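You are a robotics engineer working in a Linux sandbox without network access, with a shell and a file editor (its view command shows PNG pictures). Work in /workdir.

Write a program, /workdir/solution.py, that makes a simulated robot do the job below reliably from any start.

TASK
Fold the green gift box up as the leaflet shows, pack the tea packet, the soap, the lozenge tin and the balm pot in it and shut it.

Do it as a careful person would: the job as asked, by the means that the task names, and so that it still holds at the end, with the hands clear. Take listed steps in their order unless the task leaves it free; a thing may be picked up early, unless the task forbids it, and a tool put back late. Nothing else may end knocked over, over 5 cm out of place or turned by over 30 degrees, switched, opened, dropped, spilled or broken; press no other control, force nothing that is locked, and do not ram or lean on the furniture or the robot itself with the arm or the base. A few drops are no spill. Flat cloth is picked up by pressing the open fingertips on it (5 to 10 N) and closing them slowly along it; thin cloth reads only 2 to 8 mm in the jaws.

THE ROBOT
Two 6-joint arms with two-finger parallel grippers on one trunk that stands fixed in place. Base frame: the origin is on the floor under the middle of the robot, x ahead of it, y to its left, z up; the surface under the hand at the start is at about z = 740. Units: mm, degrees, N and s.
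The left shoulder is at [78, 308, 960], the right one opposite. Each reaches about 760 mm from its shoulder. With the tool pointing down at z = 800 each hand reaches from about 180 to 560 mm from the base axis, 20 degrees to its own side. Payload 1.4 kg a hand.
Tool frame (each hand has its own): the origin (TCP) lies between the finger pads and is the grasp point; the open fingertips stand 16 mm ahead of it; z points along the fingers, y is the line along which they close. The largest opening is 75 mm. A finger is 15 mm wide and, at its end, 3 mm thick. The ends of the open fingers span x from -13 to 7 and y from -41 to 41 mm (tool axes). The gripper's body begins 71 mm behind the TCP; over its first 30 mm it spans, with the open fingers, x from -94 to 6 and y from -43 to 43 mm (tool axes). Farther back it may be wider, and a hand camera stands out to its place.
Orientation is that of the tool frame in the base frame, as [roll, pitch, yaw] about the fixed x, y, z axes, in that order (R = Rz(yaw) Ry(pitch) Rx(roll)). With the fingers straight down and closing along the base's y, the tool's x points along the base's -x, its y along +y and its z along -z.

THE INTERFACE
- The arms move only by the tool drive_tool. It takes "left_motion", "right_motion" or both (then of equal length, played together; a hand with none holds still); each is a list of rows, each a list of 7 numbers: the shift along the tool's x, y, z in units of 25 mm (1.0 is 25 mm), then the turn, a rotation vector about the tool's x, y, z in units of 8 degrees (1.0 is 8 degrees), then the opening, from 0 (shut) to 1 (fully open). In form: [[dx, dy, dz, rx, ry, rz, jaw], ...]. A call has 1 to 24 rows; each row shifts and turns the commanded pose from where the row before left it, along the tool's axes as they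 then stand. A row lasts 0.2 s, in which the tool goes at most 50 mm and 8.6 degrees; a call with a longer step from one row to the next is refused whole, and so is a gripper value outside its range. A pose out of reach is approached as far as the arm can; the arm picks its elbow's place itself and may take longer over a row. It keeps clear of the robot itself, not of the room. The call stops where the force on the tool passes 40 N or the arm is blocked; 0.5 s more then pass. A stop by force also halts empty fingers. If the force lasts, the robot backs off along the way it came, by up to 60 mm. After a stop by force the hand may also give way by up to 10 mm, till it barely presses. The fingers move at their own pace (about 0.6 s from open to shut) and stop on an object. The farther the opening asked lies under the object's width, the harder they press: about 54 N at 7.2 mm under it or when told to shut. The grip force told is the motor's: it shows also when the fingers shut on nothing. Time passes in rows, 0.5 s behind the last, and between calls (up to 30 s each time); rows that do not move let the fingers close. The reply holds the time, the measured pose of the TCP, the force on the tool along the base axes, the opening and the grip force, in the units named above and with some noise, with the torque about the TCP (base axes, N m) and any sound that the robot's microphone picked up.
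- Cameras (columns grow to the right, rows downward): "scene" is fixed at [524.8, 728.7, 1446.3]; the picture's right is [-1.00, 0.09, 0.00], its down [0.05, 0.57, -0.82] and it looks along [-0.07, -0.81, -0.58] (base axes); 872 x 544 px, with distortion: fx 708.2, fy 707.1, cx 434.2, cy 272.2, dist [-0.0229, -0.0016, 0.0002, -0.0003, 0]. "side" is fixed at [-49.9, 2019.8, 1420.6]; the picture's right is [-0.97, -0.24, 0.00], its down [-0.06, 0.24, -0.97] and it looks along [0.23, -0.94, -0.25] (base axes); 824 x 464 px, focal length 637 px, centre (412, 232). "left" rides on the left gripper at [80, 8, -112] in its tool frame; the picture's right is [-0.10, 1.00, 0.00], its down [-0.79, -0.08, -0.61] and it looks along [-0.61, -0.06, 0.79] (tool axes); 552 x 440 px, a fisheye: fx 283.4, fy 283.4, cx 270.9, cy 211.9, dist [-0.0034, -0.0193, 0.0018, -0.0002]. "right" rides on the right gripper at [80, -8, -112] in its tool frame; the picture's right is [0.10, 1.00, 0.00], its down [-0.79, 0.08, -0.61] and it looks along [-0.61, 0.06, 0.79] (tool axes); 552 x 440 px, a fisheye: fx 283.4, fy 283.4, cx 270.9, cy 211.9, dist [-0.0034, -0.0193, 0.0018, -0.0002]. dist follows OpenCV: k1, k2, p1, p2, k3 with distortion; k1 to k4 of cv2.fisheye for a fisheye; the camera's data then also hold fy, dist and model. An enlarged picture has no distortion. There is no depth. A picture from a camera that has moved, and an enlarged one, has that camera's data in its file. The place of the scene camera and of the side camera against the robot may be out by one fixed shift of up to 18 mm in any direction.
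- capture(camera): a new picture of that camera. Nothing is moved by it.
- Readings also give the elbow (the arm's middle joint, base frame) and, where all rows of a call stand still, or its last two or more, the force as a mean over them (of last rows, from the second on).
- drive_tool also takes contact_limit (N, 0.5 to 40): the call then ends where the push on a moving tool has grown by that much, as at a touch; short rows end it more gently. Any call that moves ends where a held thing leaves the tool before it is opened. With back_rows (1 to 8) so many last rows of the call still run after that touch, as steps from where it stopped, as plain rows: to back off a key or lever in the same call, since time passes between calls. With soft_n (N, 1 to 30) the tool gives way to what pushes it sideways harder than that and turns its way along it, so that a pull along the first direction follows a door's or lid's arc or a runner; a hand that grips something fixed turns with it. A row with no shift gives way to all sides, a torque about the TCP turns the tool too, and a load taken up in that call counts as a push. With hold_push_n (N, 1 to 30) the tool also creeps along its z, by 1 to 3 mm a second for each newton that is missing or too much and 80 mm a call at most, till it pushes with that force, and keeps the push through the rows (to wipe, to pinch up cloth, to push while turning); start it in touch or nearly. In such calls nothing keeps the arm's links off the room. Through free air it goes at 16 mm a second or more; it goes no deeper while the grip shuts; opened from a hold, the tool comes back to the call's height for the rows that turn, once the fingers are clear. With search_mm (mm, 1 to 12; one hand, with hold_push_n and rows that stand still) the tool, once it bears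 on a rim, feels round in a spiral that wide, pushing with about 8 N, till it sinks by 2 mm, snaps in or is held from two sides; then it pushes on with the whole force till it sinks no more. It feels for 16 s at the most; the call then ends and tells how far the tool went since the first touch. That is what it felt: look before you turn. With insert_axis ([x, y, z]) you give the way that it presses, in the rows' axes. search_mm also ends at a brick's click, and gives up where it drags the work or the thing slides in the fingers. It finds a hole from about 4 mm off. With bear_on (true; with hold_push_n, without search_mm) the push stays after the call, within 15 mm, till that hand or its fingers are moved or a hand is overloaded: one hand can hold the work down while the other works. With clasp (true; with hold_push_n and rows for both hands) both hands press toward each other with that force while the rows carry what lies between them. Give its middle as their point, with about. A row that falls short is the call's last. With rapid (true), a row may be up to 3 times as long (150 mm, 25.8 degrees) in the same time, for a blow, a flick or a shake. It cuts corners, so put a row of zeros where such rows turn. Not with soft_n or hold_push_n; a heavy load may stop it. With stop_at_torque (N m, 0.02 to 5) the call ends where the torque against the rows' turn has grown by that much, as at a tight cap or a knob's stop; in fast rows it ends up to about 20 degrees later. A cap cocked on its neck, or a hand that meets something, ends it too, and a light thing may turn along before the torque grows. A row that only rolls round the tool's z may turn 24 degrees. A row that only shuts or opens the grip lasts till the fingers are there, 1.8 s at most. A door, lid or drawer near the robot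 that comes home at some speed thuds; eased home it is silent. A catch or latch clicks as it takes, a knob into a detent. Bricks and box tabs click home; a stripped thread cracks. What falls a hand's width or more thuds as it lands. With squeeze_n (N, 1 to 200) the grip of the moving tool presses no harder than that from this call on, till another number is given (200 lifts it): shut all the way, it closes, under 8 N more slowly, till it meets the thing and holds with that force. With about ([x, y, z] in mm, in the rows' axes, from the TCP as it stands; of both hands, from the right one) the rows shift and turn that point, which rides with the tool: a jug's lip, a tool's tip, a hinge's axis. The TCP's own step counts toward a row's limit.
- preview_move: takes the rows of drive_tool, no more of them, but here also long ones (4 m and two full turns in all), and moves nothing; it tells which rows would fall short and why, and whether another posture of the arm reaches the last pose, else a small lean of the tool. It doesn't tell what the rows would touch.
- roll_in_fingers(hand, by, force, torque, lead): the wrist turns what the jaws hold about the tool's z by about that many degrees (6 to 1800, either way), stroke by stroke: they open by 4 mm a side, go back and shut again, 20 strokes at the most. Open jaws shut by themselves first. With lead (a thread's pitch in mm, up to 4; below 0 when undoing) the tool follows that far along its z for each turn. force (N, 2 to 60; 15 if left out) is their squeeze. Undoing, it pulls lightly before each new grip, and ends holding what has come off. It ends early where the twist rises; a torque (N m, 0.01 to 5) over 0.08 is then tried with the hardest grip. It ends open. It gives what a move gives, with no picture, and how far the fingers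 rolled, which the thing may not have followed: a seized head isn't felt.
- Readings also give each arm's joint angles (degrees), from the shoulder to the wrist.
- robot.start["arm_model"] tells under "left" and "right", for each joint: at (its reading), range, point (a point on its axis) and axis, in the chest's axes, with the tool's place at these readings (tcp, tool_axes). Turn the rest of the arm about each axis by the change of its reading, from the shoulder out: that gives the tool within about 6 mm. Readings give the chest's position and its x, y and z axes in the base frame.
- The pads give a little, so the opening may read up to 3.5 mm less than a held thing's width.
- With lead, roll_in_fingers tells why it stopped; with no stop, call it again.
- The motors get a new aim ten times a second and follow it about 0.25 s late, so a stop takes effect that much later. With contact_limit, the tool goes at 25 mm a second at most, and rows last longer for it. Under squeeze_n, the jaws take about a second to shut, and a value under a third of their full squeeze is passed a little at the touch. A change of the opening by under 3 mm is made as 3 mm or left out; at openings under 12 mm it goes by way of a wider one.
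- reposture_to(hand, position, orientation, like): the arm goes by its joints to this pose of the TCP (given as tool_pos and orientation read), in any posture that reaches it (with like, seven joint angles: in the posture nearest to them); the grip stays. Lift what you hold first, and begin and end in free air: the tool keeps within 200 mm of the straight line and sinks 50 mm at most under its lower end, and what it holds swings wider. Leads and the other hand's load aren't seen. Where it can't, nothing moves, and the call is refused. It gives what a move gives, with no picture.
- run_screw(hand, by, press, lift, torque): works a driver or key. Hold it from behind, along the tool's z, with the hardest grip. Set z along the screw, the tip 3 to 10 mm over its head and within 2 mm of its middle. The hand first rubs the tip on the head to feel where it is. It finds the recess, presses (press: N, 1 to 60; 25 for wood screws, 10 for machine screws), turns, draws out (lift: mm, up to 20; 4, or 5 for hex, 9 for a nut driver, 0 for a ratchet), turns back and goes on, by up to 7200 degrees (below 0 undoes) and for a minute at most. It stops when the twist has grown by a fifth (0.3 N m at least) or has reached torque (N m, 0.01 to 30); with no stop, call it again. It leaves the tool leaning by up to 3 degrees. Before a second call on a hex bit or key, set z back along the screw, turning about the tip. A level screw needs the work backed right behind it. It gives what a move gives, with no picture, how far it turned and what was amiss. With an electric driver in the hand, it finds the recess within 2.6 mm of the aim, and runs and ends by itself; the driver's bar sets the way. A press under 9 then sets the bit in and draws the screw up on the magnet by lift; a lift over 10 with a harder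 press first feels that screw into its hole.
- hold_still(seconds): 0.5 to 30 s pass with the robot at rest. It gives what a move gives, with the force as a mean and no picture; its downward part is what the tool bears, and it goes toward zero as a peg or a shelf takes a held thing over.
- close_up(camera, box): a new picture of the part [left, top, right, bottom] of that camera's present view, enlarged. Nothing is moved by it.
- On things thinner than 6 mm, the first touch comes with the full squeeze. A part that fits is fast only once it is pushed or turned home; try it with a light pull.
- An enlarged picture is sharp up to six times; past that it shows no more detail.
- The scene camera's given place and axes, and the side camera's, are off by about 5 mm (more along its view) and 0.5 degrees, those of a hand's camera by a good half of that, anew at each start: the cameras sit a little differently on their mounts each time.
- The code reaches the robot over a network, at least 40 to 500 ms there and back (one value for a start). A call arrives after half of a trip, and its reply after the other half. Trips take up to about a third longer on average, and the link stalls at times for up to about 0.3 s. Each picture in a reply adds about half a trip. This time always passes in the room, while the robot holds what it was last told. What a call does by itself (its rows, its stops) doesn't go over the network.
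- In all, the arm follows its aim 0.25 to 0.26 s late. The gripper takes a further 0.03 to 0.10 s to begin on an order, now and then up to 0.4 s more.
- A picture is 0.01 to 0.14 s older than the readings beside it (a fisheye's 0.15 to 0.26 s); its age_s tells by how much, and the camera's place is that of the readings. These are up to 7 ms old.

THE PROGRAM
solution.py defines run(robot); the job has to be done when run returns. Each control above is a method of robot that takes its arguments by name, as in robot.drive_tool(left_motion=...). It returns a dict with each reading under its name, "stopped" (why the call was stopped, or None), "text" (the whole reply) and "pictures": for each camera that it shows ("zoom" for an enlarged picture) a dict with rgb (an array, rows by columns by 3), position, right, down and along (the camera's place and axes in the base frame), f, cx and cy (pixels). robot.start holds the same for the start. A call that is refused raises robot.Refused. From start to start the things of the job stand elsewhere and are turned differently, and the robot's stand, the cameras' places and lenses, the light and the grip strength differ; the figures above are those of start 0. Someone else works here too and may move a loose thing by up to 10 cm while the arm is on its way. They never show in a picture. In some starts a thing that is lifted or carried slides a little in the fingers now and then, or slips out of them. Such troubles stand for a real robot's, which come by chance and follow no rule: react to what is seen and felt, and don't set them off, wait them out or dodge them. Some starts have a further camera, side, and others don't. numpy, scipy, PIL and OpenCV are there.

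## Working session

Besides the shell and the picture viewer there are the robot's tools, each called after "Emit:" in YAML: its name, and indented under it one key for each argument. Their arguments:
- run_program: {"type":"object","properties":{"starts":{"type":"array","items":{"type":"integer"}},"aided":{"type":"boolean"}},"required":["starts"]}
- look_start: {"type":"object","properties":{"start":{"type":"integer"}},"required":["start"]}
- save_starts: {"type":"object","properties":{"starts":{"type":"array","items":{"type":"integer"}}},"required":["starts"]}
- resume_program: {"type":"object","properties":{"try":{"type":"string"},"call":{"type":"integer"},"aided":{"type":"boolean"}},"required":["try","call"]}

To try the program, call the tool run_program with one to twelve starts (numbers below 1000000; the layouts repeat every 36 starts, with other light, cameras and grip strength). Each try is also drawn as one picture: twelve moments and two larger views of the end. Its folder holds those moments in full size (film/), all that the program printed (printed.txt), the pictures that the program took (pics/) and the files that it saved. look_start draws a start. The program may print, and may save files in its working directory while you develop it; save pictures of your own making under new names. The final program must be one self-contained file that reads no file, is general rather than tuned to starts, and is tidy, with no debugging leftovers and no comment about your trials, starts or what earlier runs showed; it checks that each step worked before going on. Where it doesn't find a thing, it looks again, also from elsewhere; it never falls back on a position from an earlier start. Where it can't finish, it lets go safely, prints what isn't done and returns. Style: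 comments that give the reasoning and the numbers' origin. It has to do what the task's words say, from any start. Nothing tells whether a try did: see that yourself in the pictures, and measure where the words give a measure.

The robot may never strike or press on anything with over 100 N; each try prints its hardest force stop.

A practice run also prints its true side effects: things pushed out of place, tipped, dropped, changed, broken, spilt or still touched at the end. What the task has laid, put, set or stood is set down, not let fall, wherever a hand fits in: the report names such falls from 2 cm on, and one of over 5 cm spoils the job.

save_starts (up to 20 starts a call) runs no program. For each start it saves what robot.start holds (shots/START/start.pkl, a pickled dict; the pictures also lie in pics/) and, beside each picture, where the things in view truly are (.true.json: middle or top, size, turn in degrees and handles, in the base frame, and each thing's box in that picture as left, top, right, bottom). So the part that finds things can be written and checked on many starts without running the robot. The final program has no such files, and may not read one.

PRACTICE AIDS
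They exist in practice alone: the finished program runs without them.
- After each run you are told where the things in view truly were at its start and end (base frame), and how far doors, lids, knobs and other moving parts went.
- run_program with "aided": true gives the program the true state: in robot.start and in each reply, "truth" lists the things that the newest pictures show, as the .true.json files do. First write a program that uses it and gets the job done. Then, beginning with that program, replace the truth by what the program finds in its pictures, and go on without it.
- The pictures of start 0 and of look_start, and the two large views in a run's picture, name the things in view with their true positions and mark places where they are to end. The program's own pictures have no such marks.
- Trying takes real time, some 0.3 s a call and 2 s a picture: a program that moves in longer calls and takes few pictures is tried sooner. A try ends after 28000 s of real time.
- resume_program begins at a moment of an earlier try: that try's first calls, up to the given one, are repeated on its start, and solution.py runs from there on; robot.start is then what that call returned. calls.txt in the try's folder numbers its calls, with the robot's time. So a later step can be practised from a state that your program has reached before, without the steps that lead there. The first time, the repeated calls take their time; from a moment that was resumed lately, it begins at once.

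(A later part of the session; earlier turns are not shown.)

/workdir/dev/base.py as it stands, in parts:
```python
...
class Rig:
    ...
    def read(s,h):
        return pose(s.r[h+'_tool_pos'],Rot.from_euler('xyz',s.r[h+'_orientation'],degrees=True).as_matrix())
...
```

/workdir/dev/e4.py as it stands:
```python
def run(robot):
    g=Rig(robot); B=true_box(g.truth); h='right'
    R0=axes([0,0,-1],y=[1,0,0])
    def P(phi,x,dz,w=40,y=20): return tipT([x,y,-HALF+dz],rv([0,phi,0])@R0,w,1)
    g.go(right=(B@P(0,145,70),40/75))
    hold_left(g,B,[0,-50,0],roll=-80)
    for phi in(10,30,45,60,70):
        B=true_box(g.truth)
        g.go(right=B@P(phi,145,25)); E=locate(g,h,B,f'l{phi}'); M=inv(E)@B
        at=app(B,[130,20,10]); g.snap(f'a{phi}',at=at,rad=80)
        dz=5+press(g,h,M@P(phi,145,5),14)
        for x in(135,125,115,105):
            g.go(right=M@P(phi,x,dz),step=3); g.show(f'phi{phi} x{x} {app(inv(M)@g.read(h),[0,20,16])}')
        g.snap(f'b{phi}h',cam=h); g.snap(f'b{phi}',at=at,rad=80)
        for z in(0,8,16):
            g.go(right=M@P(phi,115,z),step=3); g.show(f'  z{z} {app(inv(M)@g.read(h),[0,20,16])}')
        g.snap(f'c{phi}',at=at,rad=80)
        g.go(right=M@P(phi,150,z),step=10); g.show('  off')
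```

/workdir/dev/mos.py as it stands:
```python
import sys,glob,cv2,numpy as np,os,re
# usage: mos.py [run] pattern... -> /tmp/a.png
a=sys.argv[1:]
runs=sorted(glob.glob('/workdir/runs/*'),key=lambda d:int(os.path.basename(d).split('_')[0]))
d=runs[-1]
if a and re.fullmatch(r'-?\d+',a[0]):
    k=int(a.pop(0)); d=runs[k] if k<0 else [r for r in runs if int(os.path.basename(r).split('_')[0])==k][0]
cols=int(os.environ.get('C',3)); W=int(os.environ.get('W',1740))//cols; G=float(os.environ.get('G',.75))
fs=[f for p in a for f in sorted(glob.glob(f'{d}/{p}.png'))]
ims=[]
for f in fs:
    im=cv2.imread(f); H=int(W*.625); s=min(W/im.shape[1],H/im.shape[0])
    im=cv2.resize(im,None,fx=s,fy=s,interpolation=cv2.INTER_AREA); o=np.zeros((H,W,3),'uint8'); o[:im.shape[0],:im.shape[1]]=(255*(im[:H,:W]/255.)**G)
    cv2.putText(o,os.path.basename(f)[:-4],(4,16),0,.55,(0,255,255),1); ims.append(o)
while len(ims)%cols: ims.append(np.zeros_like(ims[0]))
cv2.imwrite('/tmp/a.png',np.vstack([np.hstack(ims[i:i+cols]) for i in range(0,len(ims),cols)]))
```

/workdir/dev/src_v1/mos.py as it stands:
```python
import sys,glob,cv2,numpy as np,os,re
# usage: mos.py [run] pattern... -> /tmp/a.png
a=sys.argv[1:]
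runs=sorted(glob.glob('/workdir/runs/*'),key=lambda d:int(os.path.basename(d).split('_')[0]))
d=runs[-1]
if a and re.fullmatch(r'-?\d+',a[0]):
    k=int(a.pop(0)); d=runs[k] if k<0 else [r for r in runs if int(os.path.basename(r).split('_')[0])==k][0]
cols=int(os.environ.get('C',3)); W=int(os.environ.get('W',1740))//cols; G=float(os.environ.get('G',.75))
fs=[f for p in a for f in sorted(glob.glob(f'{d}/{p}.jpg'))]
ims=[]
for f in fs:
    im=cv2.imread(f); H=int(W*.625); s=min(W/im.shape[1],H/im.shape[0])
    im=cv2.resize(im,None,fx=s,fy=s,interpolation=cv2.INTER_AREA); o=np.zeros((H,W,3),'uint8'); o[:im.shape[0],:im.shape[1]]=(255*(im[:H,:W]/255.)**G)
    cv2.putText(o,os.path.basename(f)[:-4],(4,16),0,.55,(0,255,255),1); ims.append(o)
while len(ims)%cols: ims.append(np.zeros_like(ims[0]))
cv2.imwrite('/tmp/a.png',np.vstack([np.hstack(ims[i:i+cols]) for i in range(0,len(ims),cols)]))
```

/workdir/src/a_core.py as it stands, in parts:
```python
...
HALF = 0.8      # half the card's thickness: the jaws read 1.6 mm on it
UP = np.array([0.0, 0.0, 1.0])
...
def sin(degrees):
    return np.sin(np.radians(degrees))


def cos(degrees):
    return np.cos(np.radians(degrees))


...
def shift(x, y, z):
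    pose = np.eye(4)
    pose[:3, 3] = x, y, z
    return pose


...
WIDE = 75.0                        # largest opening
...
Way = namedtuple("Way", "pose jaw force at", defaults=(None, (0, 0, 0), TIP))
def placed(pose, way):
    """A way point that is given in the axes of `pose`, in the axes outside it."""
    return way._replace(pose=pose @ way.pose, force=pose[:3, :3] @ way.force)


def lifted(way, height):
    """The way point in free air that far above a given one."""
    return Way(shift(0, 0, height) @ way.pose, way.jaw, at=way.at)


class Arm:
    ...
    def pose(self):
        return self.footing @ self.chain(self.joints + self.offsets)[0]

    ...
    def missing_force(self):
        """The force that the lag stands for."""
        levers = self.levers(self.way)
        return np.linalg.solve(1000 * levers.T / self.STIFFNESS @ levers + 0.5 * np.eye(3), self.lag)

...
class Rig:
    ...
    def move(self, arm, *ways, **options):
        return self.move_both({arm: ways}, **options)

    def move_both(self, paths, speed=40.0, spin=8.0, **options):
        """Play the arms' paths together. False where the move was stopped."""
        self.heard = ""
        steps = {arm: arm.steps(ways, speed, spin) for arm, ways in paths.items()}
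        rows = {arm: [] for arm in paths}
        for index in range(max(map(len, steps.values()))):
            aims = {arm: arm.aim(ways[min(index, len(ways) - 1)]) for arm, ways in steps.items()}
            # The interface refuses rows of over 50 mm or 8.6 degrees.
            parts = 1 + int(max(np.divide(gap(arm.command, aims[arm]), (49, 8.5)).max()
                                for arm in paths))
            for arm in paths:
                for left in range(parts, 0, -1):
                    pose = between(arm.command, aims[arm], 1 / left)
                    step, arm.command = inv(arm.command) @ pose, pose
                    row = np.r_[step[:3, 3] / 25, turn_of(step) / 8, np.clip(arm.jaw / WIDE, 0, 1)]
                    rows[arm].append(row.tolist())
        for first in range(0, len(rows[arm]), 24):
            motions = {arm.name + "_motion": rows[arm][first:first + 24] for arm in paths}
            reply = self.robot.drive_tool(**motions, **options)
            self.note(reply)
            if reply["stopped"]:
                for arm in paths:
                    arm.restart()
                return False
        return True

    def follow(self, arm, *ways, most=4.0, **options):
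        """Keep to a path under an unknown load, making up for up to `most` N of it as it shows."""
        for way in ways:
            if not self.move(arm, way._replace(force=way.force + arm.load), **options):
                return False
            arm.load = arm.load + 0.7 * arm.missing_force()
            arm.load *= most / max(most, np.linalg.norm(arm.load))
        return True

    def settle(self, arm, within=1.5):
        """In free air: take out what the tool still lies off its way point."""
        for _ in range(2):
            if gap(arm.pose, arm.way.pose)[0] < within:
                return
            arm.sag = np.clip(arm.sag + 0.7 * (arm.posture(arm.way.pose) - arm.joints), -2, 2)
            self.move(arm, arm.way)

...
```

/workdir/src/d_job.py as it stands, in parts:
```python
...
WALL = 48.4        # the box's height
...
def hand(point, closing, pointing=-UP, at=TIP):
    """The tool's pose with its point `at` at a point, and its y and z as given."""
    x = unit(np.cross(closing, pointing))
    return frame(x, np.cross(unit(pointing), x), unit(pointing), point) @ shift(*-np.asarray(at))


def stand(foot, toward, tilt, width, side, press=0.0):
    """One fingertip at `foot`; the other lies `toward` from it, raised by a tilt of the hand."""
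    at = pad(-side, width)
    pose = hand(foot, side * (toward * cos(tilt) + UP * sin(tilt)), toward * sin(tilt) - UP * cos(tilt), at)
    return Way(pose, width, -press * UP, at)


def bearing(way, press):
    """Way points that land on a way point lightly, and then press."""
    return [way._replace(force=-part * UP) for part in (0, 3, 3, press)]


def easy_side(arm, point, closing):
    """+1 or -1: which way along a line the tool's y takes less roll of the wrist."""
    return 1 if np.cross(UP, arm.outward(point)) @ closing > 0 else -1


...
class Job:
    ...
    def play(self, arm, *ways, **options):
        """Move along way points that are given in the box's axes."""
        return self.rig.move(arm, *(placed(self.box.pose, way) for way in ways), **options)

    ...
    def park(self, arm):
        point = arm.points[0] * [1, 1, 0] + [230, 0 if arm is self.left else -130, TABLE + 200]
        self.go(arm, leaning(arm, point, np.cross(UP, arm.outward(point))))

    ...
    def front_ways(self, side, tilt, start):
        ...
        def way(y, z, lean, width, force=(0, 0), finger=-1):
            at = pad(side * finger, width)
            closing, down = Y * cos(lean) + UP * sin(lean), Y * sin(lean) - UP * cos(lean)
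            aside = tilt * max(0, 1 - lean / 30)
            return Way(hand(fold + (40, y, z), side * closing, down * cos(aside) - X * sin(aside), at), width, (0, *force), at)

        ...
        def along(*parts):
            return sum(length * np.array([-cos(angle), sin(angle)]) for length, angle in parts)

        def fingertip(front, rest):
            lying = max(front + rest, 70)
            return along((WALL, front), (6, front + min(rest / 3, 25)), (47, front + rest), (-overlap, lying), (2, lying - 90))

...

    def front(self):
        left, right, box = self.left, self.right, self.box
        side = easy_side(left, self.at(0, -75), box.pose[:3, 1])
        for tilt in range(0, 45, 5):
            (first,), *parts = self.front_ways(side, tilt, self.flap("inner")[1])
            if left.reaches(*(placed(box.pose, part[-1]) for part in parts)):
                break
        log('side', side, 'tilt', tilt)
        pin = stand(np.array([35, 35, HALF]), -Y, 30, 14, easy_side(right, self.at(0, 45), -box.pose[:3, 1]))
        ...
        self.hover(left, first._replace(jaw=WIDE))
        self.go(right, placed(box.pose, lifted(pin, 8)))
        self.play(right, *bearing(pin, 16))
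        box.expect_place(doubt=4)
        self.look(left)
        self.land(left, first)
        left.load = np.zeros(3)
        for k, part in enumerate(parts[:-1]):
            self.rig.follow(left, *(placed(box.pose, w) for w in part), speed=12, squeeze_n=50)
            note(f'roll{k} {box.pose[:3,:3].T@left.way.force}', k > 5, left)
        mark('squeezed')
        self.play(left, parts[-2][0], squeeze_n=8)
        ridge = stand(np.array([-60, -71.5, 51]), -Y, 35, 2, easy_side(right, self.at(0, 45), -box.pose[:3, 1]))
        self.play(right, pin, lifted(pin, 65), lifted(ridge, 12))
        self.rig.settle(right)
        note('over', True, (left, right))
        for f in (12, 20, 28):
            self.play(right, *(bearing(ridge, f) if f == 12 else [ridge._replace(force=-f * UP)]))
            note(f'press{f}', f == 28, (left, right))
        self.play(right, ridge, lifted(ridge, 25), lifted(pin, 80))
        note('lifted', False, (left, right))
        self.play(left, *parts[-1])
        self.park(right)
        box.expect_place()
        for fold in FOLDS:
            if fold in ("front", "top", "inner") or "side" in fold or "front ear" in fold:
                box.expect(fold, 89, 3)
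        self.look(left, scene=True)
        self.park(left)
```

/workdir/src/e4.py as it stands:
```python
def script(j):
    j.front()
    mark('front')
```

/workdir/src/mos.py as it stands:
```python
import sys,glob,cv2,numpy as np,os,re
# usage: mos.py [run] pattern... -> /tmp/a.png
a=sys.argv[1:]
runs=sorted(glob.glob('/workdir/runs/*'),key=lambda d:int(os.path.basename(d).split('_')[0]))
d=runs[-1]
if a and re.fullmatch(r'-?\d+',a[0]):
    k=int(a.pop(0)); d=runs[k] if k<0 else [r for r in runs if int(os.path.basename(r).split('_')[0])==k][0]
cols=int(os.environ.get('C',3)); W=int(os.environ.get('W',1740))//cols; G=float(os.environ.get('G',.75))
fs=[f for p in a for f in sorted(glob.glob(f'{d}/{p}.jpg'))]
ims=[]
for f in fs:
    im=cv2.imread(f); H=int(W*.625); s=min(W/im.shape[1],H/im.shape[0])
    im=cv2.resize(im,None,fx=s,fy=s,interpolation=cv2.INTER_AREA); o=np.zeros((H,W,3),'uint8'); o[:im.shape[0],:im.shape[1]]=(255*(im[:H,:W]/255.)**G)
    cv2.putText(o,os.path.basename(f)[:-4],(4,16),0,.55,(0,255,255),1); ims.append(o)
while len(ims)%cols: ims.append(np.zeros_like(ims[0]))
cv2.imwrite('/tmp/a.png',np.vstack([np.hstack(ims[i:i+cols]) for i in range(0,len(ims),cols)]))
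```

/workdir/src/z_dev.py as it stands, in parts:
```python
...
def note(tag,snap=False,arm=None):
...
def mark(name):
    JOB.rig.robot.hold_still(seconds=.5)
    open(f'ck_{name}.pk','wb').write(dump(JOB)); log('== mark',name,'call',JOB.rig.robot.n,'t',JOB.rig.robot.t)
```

```bash
cd /workdir/src; ./lg
```

```text
== runs/031_start6
side -1 tilt 15
274  look l  234/255 414 -191 187 top:5 inn:24 rs:82 rfe:79 rbe:82 ls:83 lfe:75 lbe:75  ERR inn:4
282 roll0 [ 0.   3.4 -2.3] l[41,-140,43] lag[-1,2,2] F[-2,-2,-0] w17/0 | 414 -187 187 fro:8 top:21 inn:46 rs:80 rfe:81 rbe:82 ls:82 lfe:76 lbe:75
287 roll1 [-0.3  1.9 -1.2] l[41,-53,78] lag[-1,-2,-4] F[2,-4,2] w62/0 | 414 -187 187 fro:81 top:19 inn:43 rs:79 rfe:87 ls:80 lfe:88
290 roll2 [-0.4  1.2 -4.2] l[40,-40,58] lag[0,-6,-8] F[5,-7,4] w39/1 | 414 -187 187 fro:91 top:22 inn:62 rs:80 rfe:97 lfe:95
292 roll3 [-0.8  1.2 -7.1] l[40,-45,48] lag[-0,-6,-13] F[-4,7,10] w30/0 | 414 -187 187 top:16 inn:93 rs:82 rfe:93 ls:82 lfe:92
294 roll4 [-0.7  0.9 -7.9] l[40,-75,46] lag[-0,-4,-18] F[-3,6,12] w16/54 | 414 -187 187 top:10 inn:114 rfe:90 lfe:90
296 roll5 [-0.5  0.  -9. ] l[37,-77,39] lag[3,-8,-23] F[3,-2,14] w23/12 | 414 -187 187 fro:90 top:17 inn:111 rs:84 ls:84
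298 roll6 [-0.4  0.1 -7. ] l[37,-76,39] lag[3,-1,-23] F[3,-7,13] w18/53 | 414 -188 186 top:22 inn:117
== mark squeezed call 299 t 486.8
  NOTE 301 ['right hand out of reach, approached as far as the arm can: row 9 (row 9: the arm would meet the other arm; short by 24.0 mm and 1.0 degrees)']
  NOTE 302 ['right hand out of reach, approached as far as the arm can: row 1 (row 1: the arm would meet the other arm; short by 13.0 mm and 2.0 degrees)']
  NOTE 303 ['right hand out of reach, approached as far as the arm can: row 1 (row 1: the arm would meet the other arm; short by 10.0 mm and 2.0 degrees)']
304 over l[37,-76,39] lag[3,-2,-23] F[1,-0,9] w12/4 r[-40,-54,65] lag[-20,-18,-2] F[2,-0,2] w2/0 | 414 -188 186 top:33 inn:125 rs:87 rbe:80 ls:87
305 press12 l[37,-76,39] lag[3,-2,-23] F[-0,0,7] w11/4 r[-35,-36,16] lag[-25,-36,35] F[1,-1,6] w2/0 | 414 -188 186 
306 press20 l[37,-76,39] lag[3,-2,-23] F[0,-1,9] w11/4 r[-35,-32,13] lag[-25,-39,38] F[2,-2,14] w1/0 | 414 -188 186 
308 press28 l[36,-75,39] lag[4,-2,-23] F[1,-1,9] w11/4 r[-34,-29,9] lag[-26,-43,42] F[4,-3,25] w1/0 | 414 -188 186 
  NOTE 309 ['right hand out of reach, approached as far as the arm can: row 6 (row 6: the arm would meet the other arm; short by 19.0 mm and 0.0 degrees)']
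309 lifted l[37,-76,39] lag[3,-2,-23] F[0,-0,9] w12/5 r[-40,-56,60] lag[75,91,21] F[0,-1,-2] w2/0 | 414 -188 186 
313 seen | 412 -186 186 fro:52 top:17 inn:75 rs:83 rfe:84 lfe:82
313  look ls  349/481 412 -190 186 fro:46 top:89 inn:141 rs:82 rfe:51 rbe:82 ls:83 lfe:82 lbe:75  ERR fro:-5 top:72 inn:66 rfe:-33
== mark front call 315 t 510.4
end 510.4 real 132
```

```bash
cd /workdir/src
cat > e5.py <<'E'
def script(j):
    left,right,box=j.left,j.right,j.box
    global TRUTH
    w=j.front_ways(-1,30,27)[-2][0]
    w=w._replace(pose=shift(0,0,19)@w.pose)
    j.play(left,w,squeeze_n=8)
    note('held',True,left)
    pin = stand(np.array([35, 35, HALF]), -Y, 30, 14, easy_side(right, j.at(0, 45), -box.pose[:3, 1]))
    at=np.array([-16.,0,3]); lean=41
    down=-Y*sin(lean)-UP*cos(lean)
    ridge=Way(hand((-62,-71,52),np.cross(down,UP),down,at),6,at=at)
    j.play(right,pin,lifted(pin,80),Way(shift(0,60,40)@ridge.pose,6,at=at),lifted(ridge,10))
    j.rig.settle(right)
    note('over',True,(left,right))
    for f in (10,20,30):
        j.play(right, *(bearing(ridge, f) if f == 10 else [ridge._replace(force=-f * UP)]))
        note(f'press{f}', True, (left, right))
    j.play(left,w,squeeze_n=50)
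    note('hard',True,(left,right))
    j.play(right, ridge, lifted(ridge, 15), Way(shift(0,90,50)@ridge.pose,6,at=at))
    note('lifted', True, (left, right))
    j.park(right)
    j.play(left,*j.front_ways(-1,30,27)[-1])
    note('off',True,left)
    mark('front')
E
./mk e5.py 031 squeezed
```

```text
resume 031_start6 299
```

Emit:
resume_program:
  try: "031_start6"
  call: 299
  aided: true

```text
start 6: the program ran to its end; ended at 512 s after 20 calls; force stops 0; side effects: none; picture: runs/032_start6/film.png
truly, at the start (base frame, mm): green gift box middle [497.0, -212.0, 741.0], turned 171.0 degrees; tea packet middle [379.0, 76.0, 758.0], turned -97.0 degrees; green gift box inside top [497.0, -214.0, 742.0], turned 171.0 degrees; soap middle [395.0, 170.0, 758.0], turned -97.0 degrees; lozenge tin middle [478.0, 156.0, 757.0], turned -97.0 degrees; balm pot middle [462.0, 62.0, 757.0], turned -99.0 degrees; green gift box right side middle [388.0, -195.0, 741.0], turned to 0.0 degrees (shut 90.0, open 0.0); green gift box right back ear middle [372.0, -293.0, 741.0], turned to 0.0 degrees (shut 90.0, open 0.0); goods board middle [429.0, 116.0, 744.0], turned -99.0 degrees; green gift box right front ear middle [404.0, -94.0, 741.0], turned to -0.0 degrees (shut 90.0, open 0.0); green gift box back wall middle [481.0, -311.0, 741.0], turned to -0.0 degrees (shut 90.0, open 0.0); green gift box right lid wing middle [365.0, -392.0, 741.0], turned to 0.0 degrees (shut 90.0, open 0.0); green gift box front wall middle [513.0, -113.0, 741.0], turned to -0.0 degrees (shut 90.0, open 0.0); green gift box wall top middle [517.0, -87.0, 741.0], turned to -0.0 degrees (shut 90.0, open 0.0); green gift box inner wall middle [521.0, -60.0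, 741.0], turned to -0.0 degrees (shut 90.0, open 0.0); green gift box lid middle [466.0, -405.0, 741.0], turned to 0.0 degrees (shut 90.0, open 0.0)
truly, at the end (base frame, mm): green gift box middle [413.0, -183.0, 741.0], turned -174.0 degrees; tea packet middle [380.0, 77.0, 758.0], turned -97.0 degrees; green gift box inside top [413.0, -184.0, 743.0], turned -174.0 degrees; soap middle [395.0, 171.0, 758.0], turned -97.0 degrees; lozenge tin middle [478.0, 158.0, 757.0], turned -97.0 degrees; balm pot middle [463.0, 63.0, 757.0], turned -99.0 degrees; green gift box inner wall middle [403.0, -98.0, 795.0], turned to 75.6 degrees (shut 90.0, open 0.0); green gift box wall top middle [401.0, -77.0, 782.0], turned to 27.6 degrees (shut 90.0, open 0.0); green gift box right front ear middle [344.0, -114.0, 769.0], turned to 83.7 degrees (shut 90.0, open 0.0); green gift box front wall middle [402.0, -93.0, 761.0], turned to 52.0 degrees (shut 90.0, open 0.0); green gift box left front ear middle [464.0, -100.0, 769.0], turned to 82.0 degrees (shut 90.0, open 0.0); green gift box right side middle [324.0, -193.0, 765.0], turned to 82.8 degrees (shut 90.0, open 0.0); green gift box left side middle [501.0, -173.0, 765.0], turned to 82.6 degrees (shut 90.0, open 0.0); green gift box right back ear middle [358.0, -266.0, 768.0], turned to 80.3 degrees (shut 90.0, open 0.0); green gift box right lid wing middle [335.0, -392.0, 741.0], turned to 0.1 degrees (shut 90.0, open 0.0); green gift box left back ear middle [485.0, -254.0, 768.0], turned to 75.2 degrees (shut 90.0, open 0.0)
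truly, parts that move: green gift box right side turns from 90 (shut) to 0 (open) degrees: 0 at the start, 0 to 87.9 on the way, 82.8 at the end; green gift box right back ear turns from 90 (shut) to 0 (open) degrees: 0 at the start, 0 to 83 on the way, 80.3 at the end; green gift box right front ear turns from 90 (shut) to 0 (open) degrees: -0 at the start, -0 to 97.4 on the way, 83.7 at the end; green gift box back wall turns from 90 (shut) to 0 (open) degrees: -0 at the start, -1.2 to -0 on the way, -1.2 at the end; green gift box right lid wing turns from 90 (shut) to 0 (open) degrees: 0 at the start, 0 to 0.1 on the way, 0.1 at the end; green gift box front wall turns from 90 (shut) to 0 (open) degrees: -0 at the start, -0 to 91.3 on the way, 52 at the end; green gift box wall top turns from 90 (shut) to 0 (open) degrees: -0 at the start, -0 to 52 on the way, 27.6 at the end; green gift box inner wall turns from 90 (shut) to 0 (open) degrees: -0 at the start, -0 to 127.8 on the way, 75.6 at the end
```

```bash
cd /workdir/src; ./lg; C=3 W=1500 python3 mos.py 's*over' 's*press30' 's*off'
```

```text
== runs/032_start6
301 held l[39,-74,42] lag[1,-3,-7] F[-4,7,4] w11/7 | 414 -188 186 fro:90 top:35 inn:125 rs:87 rfe:90 rbe:80 ls:87 lfe:90 lbe:75
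305 over l[39,-75,42] lag[1,-3,-7] F[-2,3,3] w11/6 r[-62,-94,64] lag[0,0,0] F[7,-2,1] w7/0 | 414 -188 186 
307 press10 l[39,-75,42] lag[1,-3,-7] F[-1,4,2] w11/6 r[-62,-93,53] lag[-0,-1,2] F[-3,0,12] w7/0 | 414 -188 186 
309 press20 l[39,-75,42] lag[1,-3,-7] F[-1,1,3] w11/6 r[-61,-92,50] lag[-1,-2,4] F[2,-1,24] w7/0 | 414 -188 186 
311 press30 l[39,-75,42] lag[1,-3,-7] F[-2,1,1] w11/6 r[-57,-91,42] lag[-5,-3,12] F[3,-2,33] w7/0 | 414 -188 186 
313 hard l[39,-74,41] lag[1,-3,-6] F[-1,1,3] w8/54 r[-57,-90,42] lag[-5,-4,12] F[3,-0,32] w7/0 | 414 -188 186 top:45 inn:128
315 lifted l[39,-75,41] lag[1,-3,-6] F[-1,1,4] w7/54 r[-61,-4,105] lag[-1,-0,-0] F[7,-3,1] w7/0 | 414 -187 187 top:51
318 off l[40,-145,111] lag[-0,-0,-1] F[-5,9,0] w75/0 | 413 -183 186 fro:52 top:28 inn:76 rs:83 rfe:84 ls:83 lfe:82
== mark front call 319 t 511.7
end 511.7 real 66
```

View /tmp/a.png

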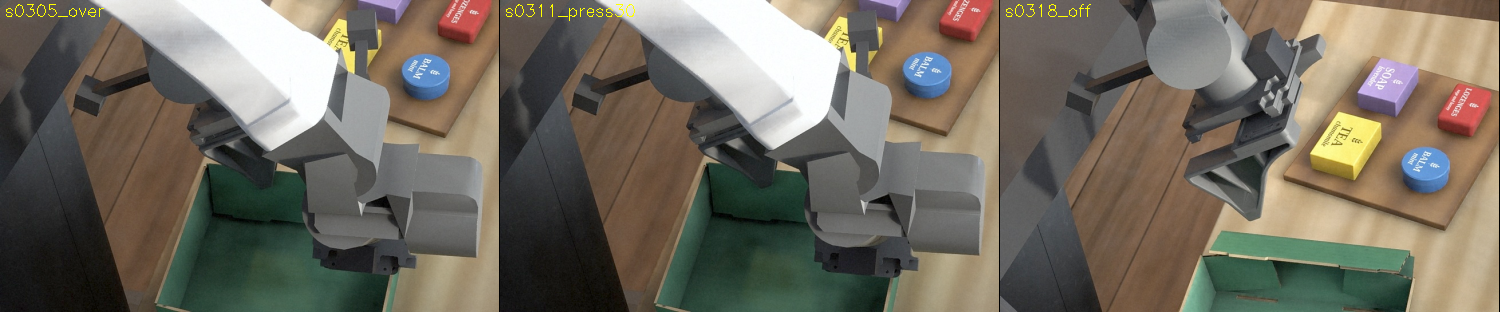

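```bash
cd /workdir/src; sed -i 's/lean=41/lean=24/; s/for f in (10,20,30)/for f in (10,20,28,35)/' e5.py; ./mk e5.py 031 squeezed
```

```text
resume 031_start6 299
```

Emit:
resume_program:
  try: "031_start6"
  call: 299
  aided: true

```text
start 6: the program ran to its end; ended at 512 s after 22 calls; force stops 0; side effects: none; picture: runs/033_start6/film.png
truly, at the start (base frame, mm): green gift box middle [497.0, -212.0, 741.0], turned 171.0 degrees; tea packet middle [379.0, 76.0, 758.0], turned -97.0 degrees; green gift box inside top [497.0, -214.0, 742.0], turned 171.0 degrees; soap middle [395.0, 170.0, 758.0], turned -97.0 degrees; lozenge tin middle [478.0, 156.0, 757.0], turned -97.0 degrees; balm pot middle [462.0, 62.0, 757.0], turned -99.0 degrees; green gift box right side middle [388.0, -195.0, 741.0], turned to 0.0 degrees (shut 90.0, open 0.0); green gift box right back ear middle [372.0, -293.0, 741.0], turned to 0.0 degrees (shut 90.0, open 0.0); goods board middle [429.0, 116.0, 744.0], turned -99.0 degrees; green gift box right front ear middle [404.0, -94.0, 741.0], turned to -0.0 degrees (shut 90.0, open 0.0); green gift box back wall middle [481.0, -311.0, 741.0], turned to -0.0 degrees (shut 90.0, open 0.0); green gift box right lid wing middle [365.0, -392.0, 741.0], turned to 0.0 degrees (shut 90.0, open 0.0); green gift box front wall middle [513.0, -113.0, 741.0], turned to -0.0 degrees (shut 90.0, open 0.0); green gift box wall top middle [517.0, -87.0, 741.0], turned to -0.0 degrees (shut 90.0, open 0.0); green gift box inner wall middle [521.0, -60.0, 741.0], turned to -0.0 degrees (shut 90.0, open 0.0); green gift box lid middle [466.0, -405.0, 741.0], turned to 0.0 degrees (shut 90.0, open 0.0)
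truly, at the end (base frame, mm): green gift box middle [417.0, -182.0, 741.0], turned -173.0 degrees; tea packet middle [380.0, 77.0, 758.0], turned -97.0 degrees; green gift box inside top [417.0, -184.0, 742.0], turned -173.0 degrees; soap middle [395.0, 171.0, 758.0], turned -97.0 degrees; lozenge tin middle [478.0, 158.0, 757.0], turned -97.0 degrees; balm pot middle [463.0, 63.0, 757.0], turned -99.0 degrees; green gift box inner wall middle [406.0, -98.0, 795.0], turned to 75.7 degrees (shut 90.0, open 0.0); green gift box wall top middle [403.0, -77.0, 782.0], turned to 27.4 degrees (shut 90.0, open 0.0); green gift box right front ear middle [347.0, -115.0, 769.0], turned to 83.7 degrees (shut 90.0, open 0.0); green gift box front wall middle [405.0, -92.0, 761.0], turned to 52.0 degrees (shut 90.0, open 0.0); green gift box left front ear middle [467.0, -98.0, 769.0], turned to 81.9 degrees (shut 90.0, open 0.0); green gift box right side middle [328.0, -194.0, 765.0], turned to 82.8 degrees (shut 90.0, open 0.0); green gift box lid flap middle [453.0, -467.0, 741.0], turned to 0.1 degrees (shut 90.0, open 0.0); green gift box left side middle [505.0, -171.0, 765.0], turned to 82.6 degrees (shut 90.0, open 0.0); green gift box left lid wing middle [542.0, -366.0, 741.0], turned to 0.1 degrees (shut 90.0, open 0.0); green gift box lid middle [442.0, -376.0, 741.0], turned to -0.0 degrees (shut 90.0, open 0.0)
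truly, parts that move: green gift box right side turns from 90 (shut) to 0 (open) degrees: 0 at the start, 0 to 87.9 on the way, 82.8 at the end; green gift box right back ear turns from 90 (shut) to 0 (open) degrees: 0 at the start, 0 to 80.3 on the way, 80.3 at the end; green gift box right front ear turns from 90 (shut) to 0 (open) degrees: -0 at the start, -0 to 90 on the way, 83.7 at the end; green gift box back wall turns from 90 (shut) to 0 (open) degrees: -0 at the start, -1.3 to 0.2 on the way, -1.3 at the end; green gift box right lid wing turns from 90 (shut) to 0 (open) degrees: 0 at the start, 0 to 0 on the way, 0 at the end; green gift box front wall turns from 90 (shut) to 0 (open) degrees: -0 at the start, -0 to 90.6 on the way, 52 at the end; green gift box wall top turns from 90 (shut) to 0 (open) degrees: -0 at the start, -0 to 52.1 on the way, 27.4 at the end; green gift box inner wall turns from 90 (shut) to 0 (open) degrees: -0 at the start, -0 to 127.6 on the way, 75.7 at the end
```

```bash
cd /workdir/src; ./lg
```

```text
== runs/033_start6
301 held l[39,-74,42] lag[1,-3,-7] F[-4,7,4] w11/7 | 414 -188 186 fro:90 top:35 inn:125 rs:87 rfe:90 rbe:80 ls:87 lfe:90 lbe:75
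  NOTE 302 ['right hand out of reach, approached as far as the arm can: row 10 (row 10: the arm would meet the other arm; short by 10.0 mm and 8.0 degrees)']
  NOTE 303 ['right hand out of reach, approached as far as the arm can: row 1 (row 1: the arm would meet the other arm; short by 19.0 mm and 2.0 degrees)']
305 over l[39,-75,42] lag[1,-3,-7] F[-2,3,4] w11/6 r[5,8,85] lag[-67,-102,-27] F[1,-0,-0] w5/0 | 414 -188 186 
307 press10 l[39,-75,42] lag[1,-3,-7] F[-1,2,3] w11/6 r[-20,22,32] lag[-42,-115,16] F[4,-1,2] w5/0 | 414 -188 186 
309 press20 l[39,-75,42] lag[1,-3,-7] F[-1,3,4] w11/6 r[-45,46,5] lag[-17,-140,43] F[1,1,6] w5/0 | 414 -187 186 lbe:28
311 press28 l[37,-71,42] lag[3,-7,-7] F[-1,-1,2] w11/6 r[-52,50,0] lag[-10,-143,48] F[12,-3,19] w5/2 | 417 -190 188 lbe:24
313 press35 l[36,-70,43] lag[4,-7,-8] F[-3,1,2] w11/6 r[-54,51,-2] lag[-8,-145,50] F[17,-3,32] w5/2 | 419 -190 188 
315 hard l[35,-70,43] lag[5,-8,-8] F[-3,2,0] w7/54 r[-55,51,-2] lag[-7,-145,50] F[14,-3,32] w5/0 | 420 -190 188 top:45 inn:127
  NOTE 316 ['right hand out of reach, approached as far as the arm can: row 6 (row 6: the arm would meet the other arm; short by 10.0 mm and 2.0 degrees)']
317 lifted l[36,-73,41] lag[4,-4,-6] F[-2,2,1] w6/54 r[-2,6,64] lag[-60,-10,34] F[8,-2,2] w5/0 | 419 -188 187 top:51 lbe:46
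320 off l[38,-146,111] lag[2,1,-1] F[-3,8,0] w75/0 | 417 -182 187 fro:52 top:27 inn:76 rs:83 rfe:84 ls:83 lfe:82
== mark front call 321 t 511.8
end 511.8 real 67
```

```bash
cd /workdir/src
python3 - <<'E'
s=open('a_core.py').read()
i=s.index("    def follow("); k=s.index("    def settle(")
s=s[:i]+'''    def follow(self, arm, *ways, most=4.0, **options):
        """Keep to a path under an unknown load, making up for up to `most` N of it as it shows."""
        for way in ways:
            for _ in range(4):
                if not self.move(arm, way._replace(force=way.force + arm.load), **options):
                    return False
                arm.load = arm.load + 0.7 * arm.missing_force()
                arm.load *= most / max(most, np.linalg.norm(arm.load))
                if np.linalg.norm(arm.lag) < 6:
                    break
        return True

'''+s[k:]
s=s.replace('if reply["stopped"]:','if reply["stopped"] or "out of reach" in reply["text"]:')
open('a_core.py','w').write(s)
s=open('d_job.py').read()
i=s.index("        def fingertip(front"); k=s.index("    def front(self")
s=s[:i]+'''        def fingertip(front, rest, overlap):
            lying = max(front + rest, 70)
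            top = np.clip(rest - 50, rest / 3.2, 90)
            return along((WALL, front), (6, front + top), (47, front + rest), (-overlap, lying), (2, lying - 90))

        def lifting(front, rest, ahead=0, overlap=overlap):
            return way(*fingertip(front, rest, overlap) + (ahead, 0), 30, min(2 + front, 40), (0, 0) if ahead else (2.2, -1.3), 1)

        def rolling(rest, force):
            y, z = fingertip(87, rest, 31)
            return way(y, z, np.interp(rest, (75, 120), (30, 0)), y + 8, force, 1)

        bent = max(start + 25, 62)
        return ([lifting(0, start, -14)],
                [lifting(0, start + 5), *(lifting(a, bent) for a in (12, 28, 44, 60, 72, 80))],
                [lifting(60, 47), lifting(40, 35, -10), lifting(40, 35, -10, 31)],
                [lifting(a, b, 0, 31) for a, b in ((52, 37), (68, 39), (84, 42))],
                [rolling(52, (1.8, -3)), rolling(64, (1.2, -5))],
                [rolling(78, (0.8, -7)), rolling(92, (0.5, -8))],
                [rolling(106, (0.5, -8))],
                [rolling(120, (0.5, -8))],
                [rolling(135, (0.5, -8))],
                [way(-3, 30, 0, 14, (0.5, -8))],
                [way(-3, 18, 0, 12, (0.5, -8))],
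                [way(-2, 18, 0, 8)._replace(jaw=0)],
                [way(-12, 18, 0, 30), way(-22, 70, 0, 50), way(-70, 110, 0, WIDE)])

'''+s[k:]
s=s.replace("hand(fold + (40, y, z)","hand(fold + (10, y, z)").replace("np.array([35, 35, HALF])","np.array([18, 30, HALF])")
i=s.index("        mark('squeezed')"); k=s.index("        self.play(left, *parts[-1])")
s=s[:i]+s[k:]
s=s.replace("        self.play(left, *parts[-1])\n","        self.play(left, *parts[-1])\n        self.play(right, pin, lifted(pin, 60))\n").replace("speed=12, squeeze_n=50)\n            note(f'roll","most=4 if k < 4 else 14, speed=12, squeeze_n=50)\n            note(f'roll")
open('d_job.py','w').write(s)
E
./mk e4.py 027 top
```

```text
resume 027_start6 271
```

Emit:
resume_program:
  try: "027_start6"
  call: 271
  aided: true

```text
start 6: the program ran to its end; ended at 520 s after 57 calls; force stops 0; side effects: none; picture: runs/034_start6/film.png
truly, at the start (base frame, mm): green gift box middle [497.0, -212.0, 741.0], turned 171.0 degrees; tea packet middle [379.0, 76.0, 758.0], turned -97.0 degrees; green gift box inside top [497.0, -214.0, 742.0], turned 171.0 degrees; soap middle [395.0, 170.0, 758.0], turned -97.0 degrees; lozenge tin middle [478.0, 156.0, 757.0], turned -97.0 degrees; balm pot middle [462.0, 62.0, 757.0], turned -99.0 degrees; green gift box right side middle [388.0, -195.0, 741.0], turned to 0.0 degrees (shut 90.0, open 0.0); green gift box right back ear middle [372.0, -293.0, 741.0], turned to 0.0 degrees (shut 90.0, open 0.0); goods board middle [429.0, 116.0, 744.0], turned -99.0 degrees; green gift box right front ear middle [404.0, -94.0, 741.0], turned to -0.0 degrees (shut 90.0, open 0.0); green gift box back wall middle [481.0, -311.0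, 741.0], turned to -0.0 degrees (shut 90.0, open 0.0); green gift box right lid wing middle [365.0, -392.0, 741.0], turned to 0.0 degrees (shut 90.0, open 0.0); green gift box front wall middle [513.0, -113.0, 741.0], turned to -0.0 degrees (shut 90.0, open 0.0); green gift box wall top middle [517.0, -87.0, 741.0], turned to -0.0 degrees (shut 90.0, open 0.0); green gift box inner wall middle [521.0, -60.0, 741.0], turned to -0.0 degrees (shut 90.0, open 0.0); green gift box lid middle [466.0, -405.0, 741.0], turned to 0.0 degrees (shut 90.0, open 0.0)
truly, at the end (base frame, mm): green gift box middle [419.0, -183.0, 741.0], turned -173.0 degrees; tea packet middle [380.0, 77.0, 758.0], turned -97.0 degrees; green gift box inside top [419.0, -185.0, 743.0], turned -173.0 degrees; soap middle [395.0, 171.0, 758.0], turned -97.0 degrees; lozenge tin middle [478.0, 158.0, 757.0], turned -97.0 degrees; balm pot middle [463.0, 63.0, 757.0], turned -99.0 degrees; green gift box right lid wing middle [343.0, -393.0, 741.0], turned to 0.4 degrees (shut 90.0, open 0.0); green gift box right back ear middle [366.0, -266.0, 768.0], turned to 82.8 degrees (shut 90.0, open 0.0); green gift box lid middle [443.0, -377.0, 741.0], turned to -0.0 degrees (shut 90.0, open 0.0); green gift box lid flap middle [454.0, -468.0, 741.0], turned to 0.1 degrees (shut 90.0, open 0.0); green gift box back wall middle [431.0, -282.0, 741.0], turned to 0.0 degrees (shut 90.0, open 0.0); goods board middle [429.0, 117.0, 744.0], turned -99.0 degrees; green gift box right side middle [330.0, -194.0, 765.0], turned to 82.7 degrees (shut 90.0, open 0.0); green gift box left back ear middle [492.0, -253.0, 768.0], turned to 77.4 degrees (shut 90.0, open 0.0); green gift box left lid wing middle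 [543.0, -368.0, 741.0], turned to 0.1 degrees (shut 90.0, open 0.0); green gift box right front ear middle [350.0, -115.0, 769.0], turned to 83.6 degrees (shut 90.0, open 0.0)
truly, parts that move: green gift box right side turns from 90 (shut) to 0 (open) degrees: 0 at the start, 0 to 88 on the way, 82.7 at the end; green gift box right back ear turns from 90 (shut) to 0 (open) degrees: 0 at the start, 0 to 83 on the way, 82.8 at the end; green gift box right front ear turns from 90 (shut) to 0 (open) degrees: -0 at the start, -0 to 94.9 on the way, 83.6 at the end; green gift box back wall turns from 90 (shut) to 0 (open) degrees: -0 at the start, -0 to 5.1 on the way, 0 at the end; green gift box right lid wing turns from 90 (shut) to 0 (open) degrees: 0 at the start, 0 to 0.4 on the way, 0.4 at the end; green gift box front wall turns from 90 (shut) to 0 (open) degrees: -0 at the start, -0 to 91.3 on the way, 52.3 at the end; green gift box wall top turns from 90 (shut) to 0 (open) degrees: -0 at the start, -0 to 57.4 on the way, 30.6 at the end; green gift box inner wall turns from 90 (shut) to 0 (open) degrees: -0 at the start, -0 to 123.2 on the way, 71.7 at the end
```

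```bash
cd /workdir/src; ./lg
```

```text
== runs/034_start6
side -1 tilt 20
274  look l  248/259 414 -191 187 top:4 inn:25 rs:82 rfe:83 rbe:82 ls:83 lfe:75 lbe:75  ERR inn:5
277  look l  183/198 418 -190 187 top:5 inn:24 rs:82 rfe:80 rbe:82 ls:88 lfe:75 lbe:75  ERR inn:4
286 roll0 [-0.   1.6 -1. ] l[11,-54,79] lag[-1,-4,-3] F[4,-5,2] w40/0 | 422 -186 188 fro:82 top:18 inn:42 rs:79 rfe:88 rbe:83 ls:85 lfe:88 lbe:75
290 roll1 [ 0.   0.3 -0.2] l[13,-133,50] lag[-3,0,1] F[2,-3,1] w40/0 | 422 -186 188 fro:39 top:9 inn:25 rfe:84 lfe:82
293 roll2 [-0.2  1.6 -1.2] l[9,-72,68] lag[1,0,0] F[6,-8,2] w40/0 | 422 -186 188 fro:86 top:11 inn:27 rfe:89 lfe:89
295 roll3 [-0.   0.8 -4.7] l[9,-66,62] lag[1,3,1] F[-1,0,4] w21/1 | 422 -186 188 fro:91 top:16 inn:37 rfe:92 lfe:91
297 roll4 [ 0.1  1.4 -8.3] l[9,-63,58] lag[1,5,-3] F[-5,1,9] w24/0 | 422 -186 188 top:23 inn:51 rfe:94 lfe:100
301 roll5 [ -0.5   4.6 -12.9] l[10,-60,55] lag[-0,3,-4] F[1,-8,14] w26/0 | 422 -186 188 top:30 inn:64 rs:82 lfe:101
306 roll6 [ -1.6   6.4 -17.5] l[13,-46,5] lag[-3,-12,40] F[-5,7,7] w28/16 | 422 -186 188 top:34 inn:116 rs:86 rfe:90 lfe:90
  NOTE 308 ['stopped in row 2 (left hand): the held thing left the tool; the commanded pose is now the measured one']
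309 roll7 [0. 0. 0.] l[11,-66,8] lag[0,0,0] F[6,-12,1] w25/1 | 421 -183 188 inn:122 ls:87
  NOTE 310 ['stopped in row 2 (left hand): the held thing left the tool; the commanded pose is now the measured one']
311 roll8 [0. 0. 0.] l[17,-77,10] lag[0,0,0] F[-0,2,-0] w14/2 | 417 -178 189 top:49 rs:88
316 roll9 [-0.4  0.8 -1.3] l[14,-80,11] lag[-4,1,7] F[5,-9,-1] w12/2 | 418 -182 188 top:52
321 roll10 [-1.2  2.6  3.4] l[10,-80,21] lag[0,2,-3] F[-8,13,-4] w8/14 | 420 -180 186 tilt4 top:57 bac:4
326 seen | 419 -183 187 fro:52 top:31 inn:72 rs:83 rfe:84 ls:83 lfe:82 lbe:77
326  look ls  346/512 417 -187 187 fro:52 top:88 inn:178 rs:84 rfe:86 rbe:82 ls:84 lfe:86 lbe:75  ERR top:57 inn:106 lfe:4
== mark front call 328 t 520.2
end 520.2 real 144
```

```bash
cd /workdir/src
python3 - <<'E'
s=open('d_job.py').read()
i=s.index("        def fingertip(front"); k=s.index("    def front(self")
s=s[:i]+'''        def fingertip(front, rest, top):
            lying = max(front + rest, 70)
            return along((WALL, front), (6, front + top), (47, front + rest), (-overlap, lying), (2, lying - 90))

        def lifting(front, rest, ahead=0):
            return way(*fingertip(front, rest, rest / 3.2) + (ahead, 0), 30, min(2 + front, 32), (0, 0) if ahead else (2.2, -1.3), 1)

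        def rolling(rest):
            y, z = fingertip(88, rest, 80)
            return way(y, z, 0, y + 7, (1, -5), 1)

        bent = max(start + 25, 62)
        y, z = fingertip(90, 86, 21)
        return ([lifting(0, start, -14)],
                [lifting(0, start + 5), *(lifting(a, bent) for a in (12, 28, 44, 60, 72, 80))],
                [way(*fingertip(87, 72, 21), 14, y - 7, (1.3, -2.7), 1), way(y, z, 0, y - 7, (1, -3.5), 1)],
                [way(7, 54, -3, y - 7, (1, -12))],
                [way(8, 52, -3, y - 7, (1, -20))],
                [way(9, 50, -3, y - 7, (1, -28))],
                [way(9, 50, -3, y - 7, (1, -33))],
                [way(y, z + 2, 0, y - 7, (1.5, -3), 1), way(y, z + 1, 10, y + 8, (1.5, -3), 1)],
                [rolling(110), rolling(125)],
                [rolling(140), rolling(155)],
                [way(-2, 18, 0, 8, (0, -4))._replace(jaw=0)],
                [way(-12, 18, 0, 30), way(-22, 70, 0, 50), way(-70, 110, 0, WIDE)])

'''+s[k:]
s=s.replace("""            self.rig.follow(left, *(placed(box.pose, w) for w in part), most=4 if k < 4 else 14, speed=12, squeeze_n=50)
""","""            if 2 <= k <= 5: self.play(left, *part)
            else: self.rig.follow(left, *(placed(box.pose, w) for w in part), most=4 if k < 4 else 8, speed=12, squeeze_n=30)
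""")
open('d_job.py','w').write(s)
E
./mk e4.py 027 top
```

```text
resume 027_start6 271
```

Emit:
resume_program:
  try: "027_start6"
  call: 271
  aided: true

```text
start 6: the program ran to its end; ended at 512 s after 49 calls; force stops 0; side effects: none; picture: runs/035_start6/film.png
truly, at the start (base frame, mm): green gift box middle [497.0, -212.0, 741.0], turned 171.0 degrees; tea packet middle [379.0, 76.0, 758.0], turned -97.0 degrees; green gift box inside top [497.0, -214.0, 742.0], turned 171.0 degrees; soap middle [395.0, 170.0, 758.0], turned -97.0 degrees; lozenge tin middle [478.0, 156.0, 757.0], turned -97.0 degrees; balm pot middle [462.0, 62.0, 757.0], turned -99.0 degrees; green gift box right side middle [388.0, -195.0, 741.0], turned to 0.0 degrees (shut 90.0, open 0.0); green gift box right back ear middle [372.0, -293.0, 741.0], turned to 0.0 degrees (shut 90.0, open 0.0); goods board middle [429.0, 116.0, 744.0], turned -99.0 degrees; green gift box right front ear middle [404.0, -94.0, 741.0], turned to -0.0 degrees (shut 90.0, open 0.0); green gift box back wall middle [481.0, -311.0, 741.0], turned to -0.0 degrees (shut 90.0, open 0.0); green gift box right lid wing middle [365.0, -392.0, 741.0], turned to 0.0 degrees (shut 90.0, open 0.0); green gift box front wall middle [513.0, -113.0, 741.0], turned to -0.0 degrees (shut 90.0, open 0.0); green gift box wall top middle [517.0, -87.0, 741.0], turned to -0.0 degrees (shut 90.0, open 0.0); green gift box inner wall middle [521.0, -60.0, 741.0], turned to -0.0 degrees (shut 90.0, open 0.0); green gift box lid middle [466.0, -405.0, 741.0], turned to 0.0 degrees (shut 90.0, open 0.0)
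truly, at the end (base frame, mm): green gift box middle [417.0, -160.0, 741.0], turned -175.0 degrees; tea packet middle [380.0, 77.0, 758.0], turned -97.0 degrees; green gift box inside top [417.0, -161.0, 743.0], turned -175.0 degrees; soap middle [395.0, 171.0, 758.0], turned -97.0 degrees; lozenge tin middle [478.0, 158.0, 757.0], turned -97.0 degrees; balm pot middle [463.0, 63.0, 757.0], turned -99.0 degrees; green gift box right lid wing middle [333.0, -366.0, 741.0], turned to 0.1 degrees (shut 90.0, open 0.0); green gift box lid flap middle [441.0, -445.0, 741.0], turned to 0.1 degrees (shut 90.0, open 0.0); green gift box lid middle [433.0, -354.0, 741.0], turned to 0.0 degrees (shut 90.0, open 0.0); green gift box right back ear middle [360.0, -241.0, 769.0], turned to 82.9 degrees (shut 90.0, open 0.0); green gift box back wall middle [425.0, -259.0, 741.0], turned to -0.0 degrees (shut 90.0, open 0.0); goods board middle [429.0, 117.0, 744.0], turned -99.0 degrees; green gift box right side middle [328.0, -167.0, 765.0], turned to 82.7 degrees (shut 90.0, open 0.0); green gift box left back ear middle [490.0, -238.0, 768.0], turned to 62.8 degrees (shut 90.0, open 0.0); green gift box left lid wing middle [534.0, -349.0, 741.0], turned to 0.1 degrees (shut 90.0, open 0.0); green gift box right front ear middle [350.0, -89.0, 769.0], turned to 83.6 degrees (shut 90.0, open 0.0)
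truly, parts that move: green gift box right side turns from 90 (shut) to 0 (open) degrees: 0 at the start, 0 to 87.8 on the way, 82.7 at the end; green gift box right back ear turns from 90 (shut) to 0 (open) degrees: 0 at the start, 0 to 83 on the way, 82.9 at the end; green gift box right front ear turns from 90 (shut) to 0 (open) degrees: -0 at the start, -0 to 95.1 on the way, 83.6 at the end; green gift box back wall turns from 90 (shut) to 0 (open) degrees: -0 at the start, -0.2 to 2.2 on the way, -0 at the end; green gift box right lid wing turns from 90 (shut) to 0 (open) degrees: 0 at the start, 0 to 0.1 on the way, 0.1 at the end; green gift box front wall turns from 90 (shut) to 0 (open) degrees: -0 at the start, -0 to 91.1 on the way, 52 at the end; green gift box wall top turns from 90 (shut) to 0 (open) degrees: -0 at the start, -0 to 55.6 on the way, 27.9 at the end; green gift box inner wall turns from 90 (shut) to 0 (open) degrees: -0 at the start, -0 to 125.9 on the way, 72.4 at the end
```

```bash
cd /workdir/src; ./lg
```

```text
== runs/035_start6
side -1 tilt 30
274  look l  245/257 414 -191 187 top:5 inn:25 rs:82 rfe:83 rbe:82 ls:83 lfe:75 lbe:75  ERR inn:4
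277  look l  186/196 419 -190 187 top:5 inn:24 rs:82 rfe:80 rbe:82 ls:88 lfe:75 lbe:75  ERR inn:4
289 roll0 [-0.5  1.9 -1.6] l[11,-57,77] lag[-1,-1,-2] F[7,-8,2] w33/0 | 423 -186 187 fro:83 top:17 inn:38 rs:79 rfe:88 rbe:83 ls:84 lfe:89 lbe:70
291 roll1 [-0.7  1.  -4.4] l[11,-41,59] lag[-1,1,-0] F[4,-8,3] w30/0 | 423 -186 187 fro:91 top:24 inn:67 rs:81 rfe:93 lfe:95
292 roll2 [ -0.   1. -12.] l[14,-70,56] lag[-4,1,-2] F[2,-6,12] w30/0 | 423 -186 187 inn:71
293 roll3 [ -0.   1. -20.] l[16,-70,54] lag[-6,2,-2] F[1,-8,23] w30/0 | 423 -186 187 
294 roll4 [ -0.   1. -28.] l[18,-73,45] lag[-8,6,5] F[2,-6,30] w30/1 | 423 -186 187 top:26
295 roll5 [ -0.   1. -33.] l[19,-72,44] lag[-9,6,6] F[0,1,36] w30/0 | 423 -186 187 top:28 inn:67
299 roll6 [-0.3  0.9 -2.9] l[8,-36,58] lag[2,-4,1] F[-2,3,1] w43/0 | 423 -186 187 fro:90 top:25 rfe:91 lfe:91
304 roll7 [-0.8  0.1 -6.6] l[10,-38,34] lag[0,-5,-1] F[-3,8,4] w40/1 | 423 -186 187 inn:103 rs:84
  NOTE 307 ['stopped in row 1 (left hand): the held thing left the tool; the commanded pose is now the measured one']
308 roll8 [0. 0. 0.] l[7,-57,19] lag[0,0,0] F[-0,2,-0] w36/2 | 423 -186 187 top:21 inn:116 rs:86 rfe:90 ls:86
313 roll9 [-1.2  2.6 -3.7] l[15,-98,11] lag[-5,21,7] F[6,-13,3] w8/31 | 414 -164 186 tilt2 top:56 inn:124 bac:2 rs:88 ls:88 lbe:63
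318 seen | 417 -160 185 fro:52 top:28 inn:72 bac:-0 rs:83 rfe:84 ls:82 lfe:82
318  look ls  313/351 415 -164 185 fro:89 top:89 inn:89 rs:84 rfe:84 rbe:82 ls:82 lfe:85 lbe:62  ERR fro:37 top:61 inn:17
== mark front call 320 t 512.1
end 512.1 real 132
```

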